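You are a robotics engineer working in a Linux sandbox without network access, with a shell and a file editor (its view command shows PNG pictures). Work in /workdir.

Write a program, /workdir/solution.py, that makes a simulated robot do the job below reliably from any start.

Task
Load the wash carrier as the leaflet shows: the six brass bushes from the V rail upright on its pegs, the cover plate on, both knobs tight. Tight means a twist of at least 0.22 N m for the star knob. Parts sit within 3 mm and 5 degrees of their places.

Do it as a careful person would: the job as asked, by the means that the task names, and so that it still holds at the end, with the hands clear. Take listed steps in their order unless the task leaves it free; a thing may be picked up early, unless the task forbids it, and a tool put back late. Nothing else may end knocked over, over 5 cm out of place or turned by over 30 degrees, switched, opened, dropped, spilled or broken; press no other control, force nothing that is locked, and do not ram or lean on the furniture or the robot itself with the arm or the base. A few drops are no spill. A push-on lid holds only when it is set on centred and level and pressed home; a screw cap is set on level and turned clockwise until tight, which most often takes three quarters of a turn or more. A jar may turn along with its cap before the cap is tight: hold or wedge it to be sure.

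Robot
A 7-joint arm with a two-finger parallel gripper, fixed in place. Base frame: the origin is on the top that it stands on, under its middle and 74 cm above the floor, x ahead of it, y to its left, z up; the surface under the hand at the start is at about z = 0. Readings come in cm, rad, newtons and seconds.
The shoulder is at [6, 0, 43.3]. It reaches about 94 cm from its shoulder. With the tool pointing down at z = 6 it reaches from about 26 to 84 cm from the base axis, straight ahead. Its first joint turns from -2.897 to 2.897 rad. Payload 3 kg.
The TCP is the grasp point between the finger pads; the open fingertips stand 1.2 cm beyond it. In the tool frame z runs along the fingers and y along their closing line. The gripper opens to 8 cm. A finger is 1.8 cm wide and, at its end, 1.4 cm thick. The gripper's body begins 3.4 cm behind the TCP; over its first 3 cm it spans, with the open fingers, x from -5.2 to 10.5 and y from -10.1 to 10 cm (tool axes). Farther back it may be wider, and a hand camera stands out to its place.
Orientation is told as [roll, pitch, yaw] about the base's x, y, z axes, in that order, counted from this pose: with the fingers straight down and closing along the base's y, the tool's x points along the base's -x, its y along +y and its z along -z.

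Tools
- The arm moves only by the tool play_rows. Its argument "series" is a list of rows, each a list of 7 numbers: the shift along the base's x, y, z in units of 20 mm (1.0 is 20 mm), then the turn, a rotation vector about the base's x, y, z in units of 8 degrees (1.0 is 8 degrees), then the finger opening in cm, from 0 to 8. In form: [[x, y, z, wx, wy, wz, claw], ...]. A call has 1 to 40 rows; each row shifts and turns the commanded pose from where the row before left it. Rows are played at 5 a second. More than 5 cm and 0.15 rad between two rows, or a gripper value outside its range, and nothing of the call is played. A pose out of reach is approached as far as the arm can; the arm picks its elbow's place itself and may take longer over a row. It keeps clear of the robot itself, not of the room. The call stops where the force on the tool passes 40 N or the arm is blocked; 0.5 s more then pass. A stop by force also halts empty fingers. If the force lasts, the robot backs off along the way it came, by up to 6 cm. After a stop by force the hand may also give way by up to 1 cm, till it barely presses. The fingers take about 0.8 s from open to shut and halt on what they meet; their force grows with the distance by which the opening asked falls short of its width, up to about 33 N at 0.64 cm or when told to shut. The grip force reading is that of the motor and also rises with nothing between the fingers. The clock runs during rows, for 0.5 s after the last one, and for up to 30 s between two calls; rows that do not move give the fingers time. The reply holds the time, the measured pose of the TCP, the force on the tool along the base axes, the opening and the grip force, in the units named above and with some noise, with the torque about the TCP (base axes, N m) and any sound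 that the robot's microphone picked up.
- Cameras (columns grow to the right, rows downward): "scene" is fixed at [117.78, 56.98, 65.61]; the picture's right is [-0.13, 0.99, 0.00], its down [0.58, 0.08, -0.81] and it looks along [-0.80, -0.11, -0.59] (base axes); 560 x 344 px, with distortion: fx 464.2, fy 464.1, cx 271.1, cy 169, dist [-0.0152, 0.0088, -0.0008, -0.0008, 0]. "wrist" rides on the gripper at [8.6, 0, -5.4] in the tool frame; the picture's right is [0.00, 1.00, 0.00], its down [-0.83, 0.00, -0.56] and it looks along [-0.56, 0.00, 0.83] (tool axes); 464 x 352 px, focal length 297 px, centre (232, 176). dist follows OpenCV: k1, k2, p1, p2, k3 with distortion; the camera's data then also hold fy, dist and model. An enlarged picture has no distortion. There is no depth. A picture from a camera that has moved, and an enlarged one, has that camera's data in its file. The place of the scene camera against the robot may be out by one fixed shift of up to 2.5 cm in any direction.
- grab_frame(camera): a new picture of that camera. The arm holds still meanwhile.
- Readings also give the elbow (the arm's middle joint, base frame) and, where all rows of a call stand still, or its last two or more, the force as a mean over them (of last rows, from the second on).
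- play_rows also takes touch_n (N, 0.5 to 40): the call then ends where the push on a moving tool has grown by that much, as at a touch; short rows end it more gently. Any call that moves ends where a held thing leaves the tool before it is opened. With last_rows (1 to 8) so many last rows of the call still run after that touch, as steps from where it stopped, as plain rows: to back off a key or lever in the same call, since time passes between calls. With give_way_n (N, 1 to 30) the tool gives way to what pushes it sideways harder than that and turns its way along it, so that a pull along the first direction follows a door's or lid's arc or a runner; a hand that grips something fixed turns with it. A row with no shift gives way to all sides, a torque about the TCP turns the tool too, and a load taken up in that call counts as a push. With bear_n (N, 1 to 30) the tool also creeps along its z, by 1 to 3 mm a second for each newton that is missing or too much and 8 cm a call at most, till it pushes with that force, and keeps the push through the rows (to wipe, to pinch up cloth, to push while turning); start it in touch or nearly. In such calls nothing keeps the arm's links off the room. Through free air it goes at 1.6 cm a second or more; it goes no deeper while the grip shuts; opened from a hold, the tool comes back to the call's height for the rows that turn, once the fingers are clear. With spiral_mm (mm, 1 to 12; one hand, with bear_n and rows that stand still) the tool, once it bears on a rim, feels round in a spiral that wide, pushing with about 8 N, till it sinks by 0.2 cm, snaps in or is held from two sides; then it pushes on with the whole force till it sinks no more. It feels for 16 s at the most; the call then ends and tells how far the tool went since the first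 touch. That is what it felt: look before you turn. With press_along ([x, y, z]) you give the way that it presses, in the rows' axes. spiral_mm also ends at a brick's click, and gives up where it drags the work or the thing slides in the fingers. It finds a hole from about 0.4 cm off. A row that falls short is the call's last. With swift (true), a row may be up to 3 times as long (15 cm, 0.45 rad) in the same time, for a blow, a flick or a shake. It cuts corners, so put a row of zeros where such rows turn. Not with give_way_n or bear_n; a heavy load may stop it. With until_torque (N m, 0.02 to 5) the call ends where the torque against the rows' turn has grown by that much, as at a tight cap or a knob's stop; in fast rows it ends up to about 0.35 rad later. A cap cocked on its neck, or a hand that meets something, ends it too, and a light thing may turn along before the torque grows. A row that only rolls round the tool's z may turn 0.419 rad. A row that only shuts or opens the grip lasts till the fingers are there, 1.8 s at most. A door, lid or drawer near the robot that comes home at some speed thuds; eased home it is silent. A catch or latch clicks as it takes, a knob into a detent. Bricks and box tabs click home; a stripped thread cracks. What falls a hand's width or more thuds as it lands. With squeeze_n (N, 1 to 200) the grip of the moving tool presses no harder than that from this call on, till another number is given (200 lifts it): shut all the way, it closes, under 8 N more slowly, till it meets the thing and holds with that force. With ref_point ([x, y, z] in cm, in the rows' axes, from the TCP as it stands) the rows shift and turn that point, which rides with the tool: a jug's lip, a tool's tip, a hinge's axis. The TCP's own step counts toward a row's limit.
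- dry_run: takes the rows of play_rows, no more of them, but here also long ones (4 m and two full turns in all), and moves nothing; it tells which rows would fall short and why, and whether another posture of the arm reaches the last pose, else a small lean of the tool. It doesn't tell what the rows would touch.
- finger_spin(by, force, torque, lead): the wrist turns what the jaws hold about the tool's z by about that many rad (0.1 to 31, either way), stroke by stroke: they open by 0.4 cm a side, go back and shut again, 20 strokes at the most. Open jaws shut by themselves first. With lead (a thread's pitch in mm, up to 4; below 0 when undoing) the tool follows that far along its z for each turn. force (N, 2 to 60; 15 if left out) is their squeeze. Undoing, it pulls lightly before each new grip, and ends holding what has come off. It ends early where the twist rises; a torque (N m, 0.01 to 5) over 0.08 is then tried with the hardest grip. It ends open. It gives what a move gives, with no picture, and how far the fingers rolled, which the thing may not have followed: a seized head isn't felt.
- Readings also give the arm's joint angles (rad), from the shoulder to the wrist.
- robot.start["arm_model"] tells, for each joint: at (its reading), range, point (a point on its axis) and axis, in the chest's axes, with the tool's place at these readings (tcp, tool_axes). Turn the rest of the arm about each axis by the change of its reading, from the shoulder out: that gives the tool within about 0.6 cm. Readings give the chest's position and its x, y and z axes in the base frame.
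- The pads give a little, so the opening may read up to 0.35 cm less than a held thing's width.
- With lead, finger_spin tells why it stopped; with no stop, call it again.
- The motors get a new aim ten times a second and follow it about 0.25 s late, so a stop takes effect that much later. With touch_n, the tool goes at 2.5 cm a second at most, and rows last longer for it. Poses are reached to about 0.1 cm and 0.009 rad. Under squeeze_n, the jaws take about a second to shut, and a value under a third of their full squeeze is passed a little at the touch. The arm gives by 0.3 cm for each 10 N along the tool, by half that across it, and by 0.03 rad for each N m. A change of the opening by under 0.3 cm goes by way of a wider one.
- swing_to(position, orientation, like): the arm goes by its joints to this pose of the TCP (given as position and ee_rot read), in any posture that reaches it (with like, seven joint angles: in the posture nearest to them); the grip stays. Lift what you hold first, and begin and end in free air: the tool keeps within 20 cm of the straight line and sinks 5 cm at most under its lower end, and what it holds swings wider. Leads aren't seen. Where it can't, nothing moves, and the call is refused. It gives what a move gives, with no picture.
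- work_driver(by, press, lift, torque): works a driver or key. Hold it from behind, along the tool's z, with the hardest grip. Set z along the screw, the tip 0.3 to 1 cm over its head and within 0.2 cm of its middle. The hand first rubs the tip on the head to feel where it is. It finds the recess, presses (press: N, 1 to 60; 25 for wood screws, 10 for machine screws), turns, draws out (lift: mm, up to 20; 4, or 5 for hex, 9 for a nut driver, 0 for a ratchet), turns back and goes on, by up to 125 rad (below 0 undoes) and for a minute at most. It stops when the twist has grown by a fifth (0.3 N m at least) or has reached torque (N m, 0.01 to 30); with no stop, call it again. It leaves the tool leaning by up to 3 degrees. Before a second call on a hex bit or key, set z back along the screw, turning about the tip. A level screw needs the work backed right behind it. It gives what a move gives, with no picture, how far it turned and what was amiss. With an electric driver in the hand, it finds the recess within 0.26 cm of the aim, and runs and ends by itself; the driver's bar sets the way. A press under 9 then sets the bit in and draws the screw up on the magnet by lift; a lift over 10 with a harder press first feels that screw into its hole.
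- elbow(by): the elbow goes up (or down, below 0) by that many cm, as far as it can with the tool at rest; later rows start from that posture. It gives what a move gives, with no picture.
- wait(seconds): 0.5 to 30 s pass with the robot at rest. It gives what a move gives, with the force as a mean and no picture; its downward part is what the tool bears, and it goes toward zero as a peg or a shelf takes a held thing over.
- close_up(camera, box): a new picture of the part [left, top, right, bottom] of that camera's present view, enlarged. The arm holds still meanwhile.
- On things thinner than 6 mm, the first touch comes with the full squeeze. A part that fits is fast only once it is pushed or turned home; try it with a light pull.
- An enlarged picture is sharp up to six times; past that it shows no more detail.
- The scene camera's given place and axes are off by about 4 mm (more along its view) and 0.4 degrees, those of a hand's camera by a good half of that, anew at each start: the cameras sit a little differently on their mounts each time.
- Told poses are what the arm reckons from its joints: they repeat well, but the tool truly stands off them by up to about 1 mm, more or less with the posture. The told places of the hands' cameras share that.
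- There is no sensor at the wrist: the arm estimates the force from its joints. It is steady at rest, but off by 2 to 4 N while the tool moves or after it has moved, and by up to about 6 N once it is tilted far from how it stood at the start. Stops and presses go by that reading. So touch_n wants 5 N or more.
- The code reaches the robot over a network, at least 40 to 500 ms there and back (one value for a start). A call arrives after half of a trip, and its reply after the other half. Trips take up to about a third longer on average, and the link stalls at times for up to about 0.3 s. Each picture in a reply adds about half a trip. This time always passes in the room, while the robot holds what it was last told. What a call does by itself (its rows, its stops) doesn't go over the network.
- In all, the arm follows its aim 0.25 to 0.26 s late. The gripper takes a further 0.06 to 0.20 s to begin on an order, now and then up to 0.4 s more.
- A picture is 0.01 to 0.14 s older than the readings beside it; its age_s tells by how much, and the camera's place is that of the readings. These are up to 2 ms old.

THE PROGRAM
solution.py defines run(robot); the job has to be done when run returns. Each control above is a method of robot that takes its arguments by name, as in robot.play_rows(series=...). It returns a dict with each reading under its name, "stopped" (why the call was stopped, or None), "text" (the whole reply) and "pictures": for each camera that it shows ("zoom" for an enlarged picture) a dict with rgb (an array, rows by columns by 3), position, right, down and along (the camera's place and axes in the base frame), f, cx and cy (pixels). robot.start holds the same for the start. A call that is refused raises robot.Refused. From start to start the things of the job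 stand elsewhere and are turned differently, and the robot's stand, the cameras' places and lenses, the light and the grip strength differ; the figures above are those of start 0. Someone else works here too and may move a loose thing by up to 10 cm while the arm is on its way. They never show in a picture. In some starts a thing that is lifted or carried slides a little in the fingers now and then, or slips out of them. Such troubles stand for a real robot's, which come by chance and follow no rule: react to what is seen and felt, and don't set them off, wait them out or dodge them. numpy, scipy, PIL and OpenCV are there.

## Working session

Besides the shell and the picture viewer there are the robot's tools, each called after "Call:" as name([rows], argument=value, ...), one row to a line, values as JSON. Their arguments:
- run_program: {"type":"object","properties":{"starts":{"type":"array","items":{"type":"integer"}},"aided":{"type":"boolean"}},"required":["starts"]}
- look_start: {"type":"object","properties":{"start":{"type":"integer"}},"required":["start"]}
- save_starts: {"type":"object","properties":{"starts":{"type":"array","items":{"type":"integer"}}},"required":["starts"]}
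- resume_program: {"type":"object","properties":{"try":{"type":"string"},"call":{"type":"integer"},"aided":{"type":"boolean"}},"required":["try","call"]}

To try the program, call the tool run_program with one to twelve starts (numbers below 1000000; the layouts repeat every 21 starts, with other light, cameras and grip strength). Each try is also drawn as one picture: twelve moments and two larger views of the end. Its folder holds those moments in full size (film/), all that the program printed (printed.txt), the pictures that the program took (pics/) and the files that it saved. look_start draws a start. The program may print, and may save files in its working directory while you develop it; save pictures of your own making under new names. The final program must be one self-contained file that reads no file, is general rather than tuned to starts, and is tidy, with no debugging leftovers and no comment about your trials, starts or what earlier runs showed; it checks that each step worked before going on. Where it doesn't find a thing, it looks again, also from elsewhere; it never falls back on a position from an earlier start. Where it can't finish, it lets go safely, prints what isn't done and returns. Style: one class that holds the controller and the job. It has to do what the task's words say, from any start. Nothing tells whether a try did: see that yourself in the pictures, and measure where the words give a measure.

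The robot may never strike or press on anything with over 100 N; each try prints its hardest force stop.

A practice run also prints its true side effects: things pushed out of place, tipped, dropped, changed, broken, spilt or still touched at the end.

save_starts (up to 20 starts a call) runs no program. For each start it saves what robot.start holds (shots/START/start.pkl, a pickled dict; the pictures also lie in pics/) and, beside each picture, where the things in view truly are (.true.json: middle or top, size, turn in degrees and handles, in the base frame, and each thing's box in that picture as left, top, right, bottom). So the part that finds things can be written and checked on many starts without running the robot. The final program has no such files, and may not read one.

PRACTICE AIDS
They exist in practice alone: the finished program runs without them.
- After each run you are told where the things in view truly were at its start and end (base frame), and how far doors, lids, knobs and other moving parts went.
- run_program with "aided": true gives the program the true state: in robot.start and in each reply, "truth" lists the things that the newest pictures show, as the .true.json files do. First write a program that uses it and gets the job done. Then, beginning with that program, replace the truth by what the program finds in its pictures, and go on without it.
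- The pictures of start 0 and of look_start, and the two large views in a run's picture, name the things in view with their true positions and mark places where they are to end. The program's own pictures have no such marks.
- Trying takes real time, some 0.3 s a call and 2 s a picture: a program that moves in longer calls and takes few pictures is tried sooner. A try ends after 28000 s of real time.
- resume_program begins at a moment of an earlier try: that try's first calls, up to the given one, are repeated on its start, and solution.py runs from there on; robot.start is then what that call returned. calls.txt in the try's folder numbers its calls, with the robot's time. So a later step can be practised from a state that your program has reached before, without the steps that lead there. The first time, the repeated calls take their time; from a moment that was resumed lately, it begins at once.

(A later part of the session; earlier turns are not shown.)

```bash
cd /workdir && sed -n 80,112p src/10_arm.py; cat src/40_job.py src/49_work.py src/90_run.py
```

```text
        found = [self.joints, plain]
        for side in (-1, 1):
            for roll in (1.3, 2.4):
                seed = plain + side * np.array([-0.3, 0, 0.3, 0, roll, 0, 0])
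                seed[6] = wrap(twist - side * roll + 0.8) - 0.8
                found.append(seed)
        return np.clip(found, self.low + 0.2, self.high - 0.2)

    # ------------------------------------------------------------------ clearances

    def solids(self, without=()):
        """All that the hand has to keep clear of, but for the things named.

        The 'bush' and the 'knob' are those that are next in turn: the first of their lists.
        """
        base = pose()
        found = []
        if 'stand' not in without:
            found += [block(base, (-22, -13.5, 7), (15, 23.5, 10)), post(base, (0, 0), 11.5, 0, 7),
                      post(base, self.shoulder[:2], 8.0, 10, 50), post(base, (-18, 16), 5, 10, 110),
                      block(base, (-10, -10, 10), (8, 10, 20))]
        if 'table' not in without:
            found.append(block(base, (-200, -200, -50), (200, 200, 0)))
            if self.rail is not None:
                found.append(block(self.rail, (-200, WALL_DISTANCE, 0), (200, 200, 200)))
        if 'clutter' not in without:
            found += self.clutter or []
        if self.rail is not None and 'rail' not in without:
            found += [block(self.rail, (-RAIL_HALF_LENGTH, -4, 0), (RAIL_HALF_LENGTH, 4, 1.0)),
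                      block(self.rail, (-RAIL_HALF_LENGTH, -2.35, 0), (RAIL_HALF_LENGTH, 2.35, 4.2))]
            found += [block(self.rail, (end - 0.3, -2, 0), (end + 0.3, 2, 4.55)) for end in (-23.9, 23.9)]
        if self.leaflet is not None:
            board = self.leaflet @ pose(rotation=turn((1, 0, 0), -LEAFLET_LEAN))

    # ------------------------------------------------------------------ holding things

    def take(self, name, position, up=UP, **options):
        """Shuts the fingers on a thing, which they centre and square, and checks by their gap that they hold it."""
        self.grip(0, **options)
        self.need(abs(self.gap - WIDTH[name]) < 0.5, f'the fingers did not shut properly on the {name}')
        up = unit(self.tool[:3, :3].T @ up * (1, 0, 1))
        self.holding = name
        self.hold(pose(place(inverse(self.tool), position) * (1, 0, 1), np.c_[np.cross((0, 1, 0), up), (0, 1, 0), up]))

    def hold(self, held):
        """Notes the pose of the thing in the hand, in the tool's axes."""
        self.held, self.load = held, place(held, SURFACE[self.holding])

    def release(self, opening):
        self.holding, self.held, self.load = None, None, np.zeros((0, 3))
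        self.grip(opening)

    def measure_held(self):
        """Corrects by a picture where the thing sits between the pads, if it is recognised."""
        if self.holding == 'knob':
            parts, doubt = self.knob_parts(), (0.2, 0.03, 0.15, 0, 0, 0.2)
            view = self.close_up(place(self.tool @ self.held, STAR_MIDDLE), 3.0)
            across_sight = unit(np.cross((0, 1, 0), self.camera_on_tool[:3, 3]))
            slides = np.array([pose(across_sight * way) for way in span(1.0, 0.04)])
            guesses = [slides @ self.held @ flat(0, 0, yaw) for yaw in span(30, 5) * DEG]
        else:
            wall = (self.flank_outline, None) if abs(self.held[2, 2]) > 0.93 else (self.bore_outline, blueness)
            parts, doubt = {'bush': ([(self.rim_outline, shine), wall], (0.3, 0.03, 0.3, 0.01, 0.1, 0)),
                            'cover': ([(self.cover_outline, blueness)], (0.3, 0.05, 0.3, 0.03, 0.1, 0.02))}[self.holding]
            view, slides = self.picture(), spread(pose(), span(1.0, 0.1), [0], span(1.0, 0.2))
            guesses = [pose(rotation=turn((0, 1, 0), pitch)) @ slides @ self.held for pitch in span(0.5, 0.05)]
        thing, score = max((self.best_of([view], parts, self.tool @ frames, 0.12, 20.0) for frames in guesses),
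                           key=lambda found: found[1])
        thing, share = self.fit([view], parts, thing, doubt, (0.15, 0.1))
        if self.holding == 'knob':
            thing = thing @ flat(0, 0, -yaw_of(inverse(self.tool @ self.held) @ thing))
        if score > 0.4 and share > 0.3:
            self.hold(inverse(self.tool) @ thing)

    def lower(self, target, careful, beyond=0.0, speed=2.5):
        """Goes down to a pose, the last cm by touch; gives how far above it the tool stopped."""
        if self.tool[2, 3] - target[2, 3] > careful + 0.5 or apart(self.tool, shifted(target, UP * careful))[1] > 0.02:
            self.need(self.move(shifted(target, UP * careful), speed=7.0), 'the way down was not free')
        self.move(shifted(target, -UP * beyond), speed=speed, touch_n=TOUCH)
        return self.tool[2, 3] - target[2, 3]

    def set_down(self, goal, careful):
        """Lowers the thing in the hand to a pose; gives how far above it the thing stopped."""
        if self.lower(goal @ inverse(self.held), careful, 0.2) > 0.3:
            self.measure_held()
        return (self.tool @ self.held)[2, 3] - goal[2, 3]

    def press_home(self, force, search_mm):
        """Bears down on the thing in the hand, feeling round for the way in, till it sinks no more."""
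        self.play([[0.0] * 6 + [self.opening]] * 2, bear_n=force, spiral_mm=search_mm, press_along=[0, 0, -1])

    def is_bare(self, view, spot, radius):
        """Whether a picture shows nothing but the mat round a spot, as far as the thing in the hand lets it."""
        points = np.vstack([ring(share * radius, 0.0, 24, spot) for share in (0.3, 0.7, 1.1)])
        outside = self.uncovered(view, [] if self.held is None else [post(self.tool @ self.held, (0, 0), *BODY[self.holding])])
        pixels = self.project(view, points)
        seen = self.sample(outside, pixels) > 0.99
        return (self.sample(greenness(view['rgb']), pixels)[seen] < 0.06).sum() < 6

    def standing_option(self, spot, cost, heading):
        """How to stand the thing in the hand on a spot and let go; round a bush the hand then comes upright.

        Where the hand can't lean far enough, the thing is set on its edge, from which it settles by itself.
        """
        radius, lean = BODY[self.holding][0], np.arctan2(self.held[0, 2], -self.held[2, 2])
        short = lean - np.clip(lean, -29 * DEG, MOST_LEAN[self.holding])
        goal = resting(self.holding, flat(*spot, heading) @ pose((-radius, 0, 0), turn((0, 1, 0), -short))
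                       @ pose((radius, 0, -BODY[self.holding][1])))
        down = goal @ inverse(self.held)
        if self.holding == 'bush':
            away = [down @ pose((0, 0, -0.5 - 5 * abs(short))), tool_pose((*spot, GRIP_HEIGHT['bush']), heading)]
        else:
            away = [down @ pose((0, 0, -3))]
        return {'cost': cost, 'place': (spot, cost, heading), 'goal': goal,
                'poses': [shifted(down, UP * 9), down, *away, shifted(away[-1], UP * 9)]}

    def stand(self, spots):
        """Stands the bush or knob in the hand on one of the spots, as upright as it can, and lets go."""
        name, radius = self.holding, BODY[self.holding][0]
        everywhere = [(spot, cost, heading) for spot, cost in spots for heading in np.arange(16) * np.pi / 8]
        for _ in range(5):
            for places in (self.good_places if name == 'bush' else [], everywhere):
                plans = self.plans([self.standing_option(*one) for one in places], OPENING[name], ('table',))
                if plans and plans[0]['cost'] < 8:
                    break
            self.good_places = [plan['place'] for plan in plans[:16] if name == 'bush']
            plan = self.go(plans)
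            self.need(plan, f'there is no place to stand the {name}')
            spot, before = plan['place'][0], self.held
            self.measure_held()
            if not self.is_bare(self.view if name == 'bush' else self.picture(), spot, radius):
                everywhere = [one for one in everywhere if np.linalg.norm(one[0] - spot) > 2 * radius + 2]
                self.good_places = []
            elif apart(before, self.held)[1] < 6 * DEG:
                break
        plan = self.standing_option(*plan['place'])
        self.need(self.set_down(plan['goal'], 2.5) < 0.7, f'something is in the way of standing the {name}')
        back = self.tool @ inverse(plan['poses'][1]) @ plan['poses'][2]
        self.release(OPENING[name])
        if name == 'bush':
            self.bushes.insert(0, flat(*spot, plan['place'][2], BUSH_LENGTH / 2))
            self.need(self.move(back, plan['poses'][3]), 'the hand did not come upright')
        else:
            self.knobs.insert(0, plan['goal'])
            self.move(back, plan['poses'][3], speed=6.0)

    # ------------------------------------------------------------------ the bushes

    def load_bush(self, peg):
        self.need(self.bushes, 'a bush is missing')
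        if tilt_of(self.bushes[0]) > 45 * DEG:
            self.pick_lying_bush()
            self.stand(self.free_spots(BUSH_RADIUS))
        else:
            self.reach_standing_bush()
        bush = self.find_rim(self.picture(), self.bushes[0], 1.5)
        self.need(bush is not None, 'the bush does not stand where it was put')
        grasp = tool_pose(bush[:3, 3] + UP * (GRIP_HEIGHT['bush'] - BUSH_LENGTH / 2), self.heading(self.tool))
        if apart(self.tool, grasp)[0] > 0.2:
            self.move(grasp, speed=2.5, touch_n=TOUCH)
        self.take('bush', bush[:3, 3])
        self.bushes.pop(0)
        self.move(shifted(grasp, UP * 9))
        self.set_on_peg(peg)

    @staticmethod
    def heading(tool):
        return np.arctan2(-tool[0, 1], tool[1, 1])

    def find_rim(self, view, bush, reach):
        """The pose of an upright bush within some distance of where it is expected, or None."""
        parts = [(self.rim_outline, shine)]
        bush, score = self.best_of([view], parts, spread(bush, span(reach, 0.1), span(reach, 0.1)), 0.2)
        return self.fit([view], parts, bush, (0.5, 0.5, 0, 0, 0, 0), (0.2, 0.15))[0] if score > 0.45 else None

    def pick_lying_bush(self):
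        """Grips the next bush from one end, leaning along it, so that it can be turned upright."""
        options = []
        for bush in self.bushes[0] @ np.array([pose(), pose(rotation=turn((0, 1, 0), np.pi))]):
            axis = bush[:3, 2]
            for lean, roll in itertools.product((30, 26, 22, 18), (0, -7, 7, -14, 14)):
                grasp = tool_pose(bush[:3, 3] + axis + UP * (0.15 + abs(roll) * 0.01), np.arctan2(-axis[1], -axis[0]),
                                  lean * DEG, roll * DEG) @ pose((0, 0, -0.3))
                options.append({'cost': (30 - lean) * 0.12 + abs(roll) * 0.1, 'bush': bush,
                                'poses': [shifted(grasp, UP * 9), grasp]})
        self.open_to(8.0)
        plan = self.go(self.plans(options, 8.0, ('bush',)))
        self.need(plan, 'the next bush is out of reach')
        view, parts = self.picture(), [(self.rim_outline, None), (self.flank_outline, goldness)]
        bush, score = self.best_of([view], parts, spread(plan['bush'], span(0.5, 0.1), [0], span(1.5, 0.1)), 0.15)
        self.need(score > 0.45, 'the next bush is not where it was')
        bush, _ = self.fit([view], parts, bush, (0.3, 0.05, 1, 0, 0, 0), (0.2, 0.15))
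        shift = (bush[:3, 3] - plan['bush'][:3, 3]) * (1, 1, 0)
        above, grasp = (shifted(one, shift) for one in plan['poses'])
        self.need(self.lower(grasp, 3.5) < 0.4, 'the fingers met something beside the bush')
        self.take('bush', plan['bush'][:3, 3] + shift, bush[:3, 2])
        self.bushes.pop(0)
        self.move(above, speed=7.0)

    def reach_standing_bush(self):
        """Lowers the open hand round the next bush, which stands upright."""
        top = self.bushes[0][:3, 3] + UP * (GRIP_HEIGHT['bush'] - BUSH_LENGTH / 2)
        self.open_to(OPENING['bush'])
        plan = self.go(self.plans([{'cost': 0, 'poses': [tool_pose(top + UP * 8, heading), tool_pose(top, heading)]}
                                   for heading in np.arange(16) * np.pi / 8], self.opening, ('bush',)))
        self.need(plan, 'a standing bush is out of reach')
        bush = self.find_rim(self.picture(), self.bushes[0], 1.5)
        self.need(bush is not None, 'the standing bush is not where it was')
        grasp, self.bushes[0] = shifted(plan['poses'][1], bush[:3, 3] - self.bushes[0][:3, 3]), bush
        self.need(self.lower(grasp, 3.5) < 0.4, 'the fingers met something beside the bush')

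    def set_on_peg(self, peg):
        """Lowers the upright bush in the hand onto a peg and checks that it sits there."""
        def tool_at(heading):
            return self.seat(peg) @ flat(0, 0, heading) @ inverse(self.held)

        plan = self.go(self.plans([{'cost': cost, 'heading': heading, 'poses': [shifted(tool_at(heading), UP * rise), tool_at(heading)]}
                                   for heading in np.arange(8) * np.pi / 4 for rise, cost in ((11, 0), (8.5, 1))],
                                  6.6, ('pegs',)))
        self.need(plan, 'the next peg is out of reach')
        self.measure_held()
        self.need(self.fit_carrier([self.view], hidden_by=[post(self.tool @ self.held, (0, 0), *BODY['bush'])])
                  or any(self.find_rim(self.view, self.seat(other), 0.3) is not None for other in self.filled),
                  'the carrier is not where it was')
        too_high = self.set_down(self.seat(peg) @ flat(0, 0, plan['heading']), 3.8)
        if too_high > 1.3:
            self.move(shifted(self.tool, UP * 7))
        self.need(too_high <= 1.3, 'the bush does not go onto its peg')
        self.release(6.6)
        self.move(shifted(self.tool, UP * 8))
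        self.need(self.find_rim(self.picture(), self.seat(peg), 0.3) is not None, 'the bush does not sit on its peg')
        self.filled.append(peg)

    def open_to(self, opening):
        if abs(self.opening - opening) > 0.05:
            self.grip(opening)

    # ------------------------------------------------------------------ the job

    def work(self):
        """Does the job; after a setback it lets go, looks afresh and goes on from what it sees."""
        setbacks = collections.Counter()
        while max(setbacks.values(), default=0) < 5:
            try:
                self.survey()
                while not self.tight:
                    self.next_step()
                print('Done: the bushes stand on their pegs, the cover is on and both knobs are tight.')
                return
            except (RuntimeError, self.robot.Refused) as setback:
                print(f'Setback: {setback}.')
                setbacks[self.still_to_do()] += 1
                self.let_go()
        print(f'Not done: {self.still_to_do()}.')

    def next_step(self):
        pegs = [peg for peg in range(len(PEGS)) if peg not in self.filled]
        studs = [stud for stud in range(len(STUDS)) if stud not in self.knobs_on]
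        if self.parking_tries.get(len(self.filled)) and not self.cover_on:
            self.park_knobs()
        elif pegs:
            self.load_bush(pegs[0])
        elif not self.cover_on:
            self.put_cover_on()
        elif studs:
            self.put_knob_on(studs[0])
        else:
            self.tighten_knobs()

    def still_to_do(self):
        return (f'{len(PEGS) - len(self.filled)} bushes to load, {"" if self.cover_on else "the cover to put on, "}'
                f'{len(STUDS) - len(self.knobs_on)} knobs to put on, the knobs to tighten')

    def let_go(self):
        """Puts down what is in the hand, on a free place or else straight below, and lifts the open hand clear."""
        for way in (self.put_back, self.put_down_here):
            with contextlib.suppress(RuntimeError, self.robot.Refused):
                if self.holding:
                    way()
        with contextlib.suppress(self.robot.Refused):
            self.holding = None
            self.release(min(max(self.opening, self.gap + 1.5), 8.0))
            self.move(shifted(self.tool, UP * np.clip(30 - self.tool[2, 3], 0, 10)), speed=6.0, touch_n=20)

    def put_back(self):
        if self.holding != 'cover':
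            self.move(shifted(self.tool, UP * np.clip(20 - self.tool[2, 3], 0, 8)), speed=6.0, touch_n=20)
            self.stand(self.free_spots(BODY[self.holding][0]))
            return
        down = level(self.cover, self.cover[2, 3]) @ inverse(self.held)
        rise = COVER_SEAT + 6 - (self.tool @ self.held)[2, 3]
        self.need(self.move(shifted(self.tool, UP * rise), shifted(down, UP * (COVER_SEAT + 6 - self.cover[2, 3])),
                            speed=8.0), 'the cover could not be carried back')
        self.put_down_here()

    def put_down_here(self):
        self.move(shifted(self.tool, -UP * (place(self.tool, self.load)[:, 2].min() + 0.2)), speed=2.5, touch_n=TOUCH)
        self.release(OPENING[self.holding])


def run(robot):
    CarrierLoader(robot).work()
```

```bash
cd /workdir && cat src/30_find.py; ls runs | tail -8
```

```text
    # ------------------------------------------------------------------ finding things

    def find_rail(self):
        """Looks round from close to the robot for the carrier and the row of bushes beside it.

        The rail's y points away from the carrier.
        """
        own = np.arctan2(*(self.tool[:2, 3] - self.shoulder[:2])[::-1])
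        views = []
        for bearing, radius, height in ((own, 31, 52), (own / 2, 28, 46), (-np.sign(own) * 0.3, 28, 46)):
            around = flat(*self.shoulder[:2], bearing)
            for side in np.sign(wrap(self.heading(self.tool) - bearing) + 1e-6) * np.array([1, 0, -1]):
                if self.move(around @ tool_pose((radius, 0, height), side * 80 * DEG), speed=15.0, spin=0.7):
                    views.append(self.balance(self.picture()))
            if not views:
                continue
            carrier, carrier_score = self.match(self.chart(views, CARRIER_TOP, 'white', 'mat'), CARRIER_HALF, 0, 2.5)
            row, row_score = self.match(self.chart(views, RAIL_AXIS_HEIGHT, 'brass'), (3 * BUSH_PITCH - 0.5, 2.4), 0, 3,
                                        np.linalg.norm(CHART - carrier[:3, 3], axis=2) < 35)
            if row_score > 0.4 and carrier_score > 0.5:
                self.rail = row if place(inverse(row), carrier[:3, 3])[1] < 0 else row @ flat(0, 0, np.pi)
                return views
        raise RuntimeError('the rail and the carrier were not found')

    def survey(self):
        """Looks at the table from above, from more places while something is missing, and notes what is where."""
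        self.move(shifted(self.tool, UP * np.clip(42 - self.tool[2, 3], 0, 10)), speed=8.0)
        views = [] if self.calibrated else self.find_rail()
        outward = -np.sign(place(inverse(self.rail), self.shoulder)[0])
        across = yaw_of(self.rail) + np.array([1, -1, 0, 2]) * np.pi / 2
        places = [(-14, -5), (28, -5), (-18, 12), (14, 10), (5, -22), (46, -12), (-34, -18)]
        for count, (along, aside) in enumerate(places):
            view = self.look_from(place(self.rail, (outward * along, aside, 0)), 58, across, cost=1.0)
            if view is not None:
                views.append(self.balance(view))
            if count and views:
                if not self.calibrated:
                    self.fit_rail(views)
                if self.read_table(views):
                    break
        self.need(self.carrier is not None and self.cover is not None, 'the carrier or the cover was not found')
        if not self.calibrated:
            self.calibrate()
            self.fit_rail(views)
            self.read_table(views)
        if self.cover_on:
            self.check_cover()

    def read_table(self, views):
        """Notes what the pictures show; tells whether all that is needed next was among it."""
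        self.find_leaflet(views)
        found = self.find_cover(views) & self.find_carrier(views)
        if not found:
            return False
        self.find_bushes(views)
        self.knobs = []
        self.note_bench()
        self.find_knobs(views)
        self.find_free_table(views)
        if len(self.filled) + len(self.bushes) < len(PEGS):
            self.find_stray_bushes(views)
        return len(self.filled) + len(self.bushes) >= len(PEGS) and len(self.knobs) + len(self.knobs_on) >= len(STUDS)

    def fit_rail(self, views):
        row = lying(*self.rail[:2, 3], yaw_of(self.rail), RAIL_AXIS_HEIGHT)
        outline = functools.partial(self.flank_outline, half_length=2.5 * BUSH_PITCH + BUSH_LENGTH / 2)
        row, _ = self.best_of(views, [(outline, goldness)],
                              spread(row, span(1, 0.25), [0], span(2, 0.5), [0], span(0.04, 0.01)), 0.4)
        row, _ = self.fit(views, [(outline, goldness)], row, (1, 0, 1, 0, 0.05, 0), (0.6, 0.4))
        self.rail = flat(*row[:2, 3], np.arctan2(row[1, 2], row[0, 2]))

    def find_leaflet(self, views):
        """Finds the leaflet's stand behind the rail; if it doesn't show, it is taken to stand close behind it."""
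        frames = spread(self.rail @ pose((0, 16, 0)), span(20, 2), span(12, 1.2), [0], [0], [0], span(0.44, 0.04))
        leaflet, score = self.best_of(views, [(self.leaflet_outline, whiteness)], frames, 1.2, 60.0)
        if score > 0.4:
            self.leaflet, _ = self.fit(views, [(self.leaflet_outline, whiteness)], leaflet, (2, 2, 0, 0, 0, 0.1),
                                       (1.5, 0.7))
        elif self.leaflet is None:
            self.leaflet = self.rail @ pose((0, 5, 0))

    def find_cover(self, views):
        """Finds the cover, on the table or higher up, and notes whether it is seated on the carrier."""
        best, best_share = None, 0.45
        for height in (0.0, COVER_SEAT, 4.0):
            cover, score = self.match(self.chart(views, height + COVER_THICKNESS, 'blue'), COVER_HALF, 0, 2.5)
            if score > 0.4 and best_share < 0.7:
                cover, share = self.fit_cover(views, shifted(cover, UP * height), height > 0, (1.5, 0.8, 0.4))
                if share > best_share:
                    best, best_share = cover, share
        if best is not None:
            self.cover = best
        return best is not None

    def fit_cover(self, views, cover, raised, reaches=(0.8, 0.4, 0.2)):
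        doubt = (1, 1, 1, 0.1, 0.1, 0.1) if raised else (1, 1, 0, 0, 0, 0.1)
        return self.fit(views, [(self.cover_outline, blueness)], cover, doubt, reaches,
                        [block(cover, (*np.negative(HANDLE_HALF), 0.8), (*HANDLE_HALF, HANDLE_TOP))])

    def find_carrier(self, views):
        """Finds the carrier, by the cover where that lies on it."""
        covered = self.cover is not None and self.cover[2, 3] > COVER_SEAT - 1.0
        if covered:
            carrier = level(self.cover)
        else:
            carrier, score = self.match(self.chart(views, CARRIER_TOP, 'white', 'mat'), CARRIER_HALF, 0, 2.5)
            if score < 0.35:
                return False
        before = self.rail if self.carrier is None else self.carrier
        carrier = flat(*carrier[:2, 3], yaw_of(before) + wrap(yaw_of(carrier) - yaw_of(before), np.pi))
        seated = covered and self.is_seated(self.cover)
        if seated or self.carrier is None or not covered:
            self.carrier = carrier
        self.cover_on = seated
        return covered or self.fit_carrier(views, (1.2, 0.6, 0.3))

    def fit_carrier(self, views, reaches=(0.6, 0.3, 0.2), hidden_by=()):
        """Corrects the carrier's place by its outline; tells whether the outline was found."""
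        carrier, share = self.fit(views, [(self.carrier_outline, whiteness)], self.carrier, (1, 1, 0, 0, 0, 0.1),
                                  reaches, self.solids(('table', 'carrier')) + list(hidden_by))
        if share > 0.55:
            self.carrier = carrier
        return share > 0.55

    def calibrate(self):
        """Finds how the wrist camera sits on its mount, from pictures of the carrier taken from all sides."""
        middle, views = place(self.carrier, (0, 0, CARRIER_TOP)), []
        for side, distance, slant in ((1, 29, 0), (0, 33, 25), (-1, 27, 0), (2, 30, 20)):
            views.append(self.look_from(middle, distance, [yaw_of(self.carrier) + side * np.pi / 2],
                                        np.array([slant, slant + 10, slant - 12]) * DEG))
        views = [view for view in views if view is not None]
        self.need(len(views) > 1, 'the camera could not be taken round the carrier')
        carrier, share = self.fit(views, [(self.carrier_outline, whiteness)], self.carrier, (1, 1, 0, 0, 0, 0.1),
                                  (1.5, 0.8, 0.4, 0.2, 0.2), self.solids(('table', 'carrier')),
                                  (0.2, 0.2, 0.2, 0.004, 0.004, 0))
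        self.need(share > 0.7, 'the carrier is not where it was')
        self.carrier = carrier
        self.calibrated = True

    def seat(self, peg):
        """The pose of a bush on a peg."""
        return self.carrier @ pose((*PEGS[peg], CARRIER_TOP + BUSH_LENGTH / 2))

    def find_bushes(self, views):
        """Notes which pegs bear a bush and where bushes lie in the rail."""
        if self.cover[2, 3] < COVER_SEAT - 1.0:
            self.filled = [peg for peg in range(len(PEGS)) if self.bears_bush(views, peg)]
        along = span(RAIL_HALF_LENGTH, 0.2)
        points = place(self.rail, np.stack(np.meshgrid(along, span(1.6, 0.4), RAIL_AXIS_HEIGHT + 0.6), -1)[:, :, 0])
        brass = np.ones(len(along))
        for view in views:
            pixels = self.project(view, points)
            seen = self.sample(view['open'], pixels).min(0) > 0.99
            values = np.sort(self.sample(colour_classes(view['rgb'])['brass'], pixels), 0)[-3]
            brass = np.where(seen, np.minimum(brass, values), brass)
        stretches, _ = ndimage.label(ndimage.binary_closing(np.pad(brass > 0.4, 20), np.ones(13))[20:-20])
        self.bushes = []
        for (stretch,) in ndimage.find_objects(stretches):
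            start, end = along[stretch][[0, -1]]
            count = int(round((end - start + 0.5) / BUSH_PITCH))
            for middle in (start + end) / 2 + BUSH_PITCH * (np.arange(count) - (count - 1) / 2):
                self.bushes.append(lying(*place(self.rail, (middle, 0, 0))[:2], yaw_of(self.rail), RAIL_AXIS_HEIGHT))
        self.bushes.sort(key=lambda bush: -np.linalg.norm(bush[:3, 3] - self.shoulder))

    def bears_bush(self, views, peg):
        """Whether the rim of a bush shows where it would be on a peg."""
        rim = place(self.seat(peg), ring((BUSH_RADIUS + BUSH_BORE) / 2, BUSH_LENGTH / 2))
        views = [view for view in views if self.in_sight(view, rim).mean() > 0.8]
        if not views:
            return peg in self.filled
        view = max(views, key=lambda one: unit(self.eye(one)[:3, 3] - rim.mean(0))[2])
        return self.find_rim(view, self.seat(peg), 0.5) is not None

    def find_stray_bushes(self, views):
        """Takes a closer look at brass that shows neither in the rail nor on the pegs."""
        grown = [(frame, half + 0.6, radius) for frame, half, radius in self.solids(('table', 'carrier', 'rail', 'plate'))]
        brass = ndimage.uniform_filter(np.maximum(self.chart(views, 4.0, 'brass', 'mat', grown), 0), 11)
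        brass *= np.linalg.norm((CHART - self.shoulder)[..., :2], axis=2) < 88
        for _ in range(3):
            cell = np.unravel_index(brass.argmax(), brass.shape)
            if brass[cell] < 0.08 or len(self.filled) + len(self.bushes) >= len(PEGS):
                return
            brass *= np.linalg.norm(CHART - CHART[cell], axis=2) > 6.5
            view = self.look_from(CHART[cell] + UP * 4, 30)
            bush = None if view is None else self.recognise_bush(view, CHART[cell])
            if bush is not None and all(apart(bush, other)[0] > 4 for other in self.bushes):
                self.bushes.insert(0, bush)

    def recognise_bush(self, view, spot):
        """The pose of a bush that stands or lies near a spot, or None."""
        floor = CARRIER_TOP * (distance_to([block(self.carrier, (*np.negative(CARRIER_HALF), -1), (*CARRIER_HALF, 1))],
                                           spot[None])[0] < 0)
        steps = span(3.5, 0.25)
        upright, rim_score = self.best_of([view], [(self.rim_outline, shine)],
                                          spread(pose(spot + UP * (floor + BUSH_LENGTH / 2)), steps, steps), 0.25)
        if rim_score > 0.55:
            return self.fit([view], [(self.rim_outline, shine)], upright, (1, 1, 0, 0, 0, 0), (0.3, 0.2))[0]
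        steps = span(3.2, 0.4)
        bush, score = max((self.best_of([view], [(self.flank_outline, goldness)],
                                        spread(lying(*spot[:2], yaw, floor + BUSH_RADIUS), steps, [0], steps), 0.6)
                           for yaw in np.arange(0, 180, 7.5) * DEG), key=lambda found: found[1])
        if score > 0.5:
            return self.fit([view], [(self.flank_outline, goldness)], bush, (1, 0, 1, 0, 0.2, 0), (0.6, 0.4))[0]
        return None

    def note_bench(self):
        """Notes for each cell of the chart how far it lies inside the outline round what has stood on the table."""
        feet = np.vstack([ring(10.0), *map(corners_of, self.solids(('table', 'clutter', 'stand')))])
        hull = cv2.convexHull(((feet - CHART[0, 0])[:, 1::-1] / CELL).round().astype(np.int32))
        inside = cv2.fillConvexPoly(np.zeros(CHART.shape[:2], np.uint8), hull, 1)
        inward, outward = (cv2.distanceTransform(mask, cv2.DIST_L2, 3) for mask in (inside, 1 - inside))
        self.bench = np.maximum(self.bench, CELL * (inward - outward))

    def find_knobs(self, views):
        """Notes dark round spots on the mat or the seated cover as knobs; each is checked later from close by."""
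        levels = [(0.0, self.chart(views, 1.6, 'dark', 'mat', self.solids(('table', 'clutter'))), self.bench > -14)]
        if self.cover_on:
            top = COVER_SEAT + COVER_THICKNESS
            above = self.solids(('stand', 'table', 'clutter', 'rail', 'carrier', 'loaded', 'plate'))
            levels.append((top, self.chart(views, top + 1.6, 'dark', 'blue', above),
                           np.all(np.abs(place(inverse(self.cover), CHART))[..., :2] < COVER_HALF, 2)))
        for _ in range(len(STUDS) - len(self.knobs_on)):
            found = []
            for floor, dark, allowed in levels:
                for other in [knob[:3, 3] for knob in self.knobs] + self.false_knobs:
                    allowed &= np.linalg.norm(CHART + UP * floor - other, axis=2) > 3.0
                knob, score = self.match(dark, (0, 0), 1.7, 1.8, allowed)
                found.append((shifted(knob, UP * floor), score))
            knob, score = max(found, key=lambda one: one[1])
            if score > 0.35:
                self.knobs.append(knob)

    def find_free_table(self, views):
        """Notes where the bare mat shows, and, the first time, what else lies about."""
        solids = self.solids(('table', 'clutter'))
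        self.mat = self.chart(views, 0.0, 'mat', solids=solids) > 0
        if self.clutter is not None:
            return
        grown = [(frame, half + 1.0, radius) for frame, half, radius in solids]
        other = (self.chart(views, 1.5, 'mat', solids=grown) < -0.3) & (self.chart(views, 1.5, 'dark', solids=grown) < 0)
        blobs, count = ndimage.label(ndimage.binary_opening(ndimage.binary_closing(other, iterations=2), iterations=2))
        taken = np.vstack([place(frame, SURFACE['cover']) for frame in (self.cover, self.carrier)])
        self.clutter = []
        for label in range(1, count + 1):
            centre, size, angle = cv2.minAreaRect(CHART[blobs == label][:, :2].astype(np.float32))
            half = np.array(size) / 2 + 0.5
            box = block(flat(*centre, angle * DEG), (*-half, 0), (*half, 5.5))
            if min(size) > 2.5 and max(size) < 35 and distance_to([box], taken).min() > 1.0:
                self.clutter.append(box)

    def free_spots(self, radius):
        """Places on the bare mat with that much room round them, each with a cost, the best first."""
        bare = CELL * cv2.distanceTransform(ndimage.binary_closing(self.mat).astype(np.uint8), cv2.DIST_L2, 5)
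        reach = np.linalg.norm((CHART - self.shoulder)[..., :2], axis=2)
        usable = (bare > radius) & (self.bench > -3) & (reach > 22) & (reach < 77)
        spots = CHART[usable]
        room = np.minimum(distance_to(self.solids(('table',)), spots + UP * 0.4), bare[usable] + 1.0) - radius
        costs = (0.35 * np.maximum(5 - room, 0) + 0.2 * np.maximum(2 - self.bench[usable], 0)
                 + 0.04 * np.maximum(np.abs(reach[usable] - 50) - 14, 0)
                 + 0.02 * np.linalg.norm(spots - self.carrier[:3, 3], axis=1)
                 + 1.0 * (place(inverse(self.rail), spots)[:, 1] > 0))
        costs[room < 1.2] = np.inf
        found = []
        while len(found) < 24 and np.isfinite(costs).any():
            best = costs.argmin()
            found.append((spots[best, :2], costs[best]))
            costs[np.linalg.norm(spots - spots[best], axis=1) < 3.2] = np.inf
        return found

027_start32
027_start40
028_start21
028_start25
028_start27
028_start29
028_start32
028_start40
```

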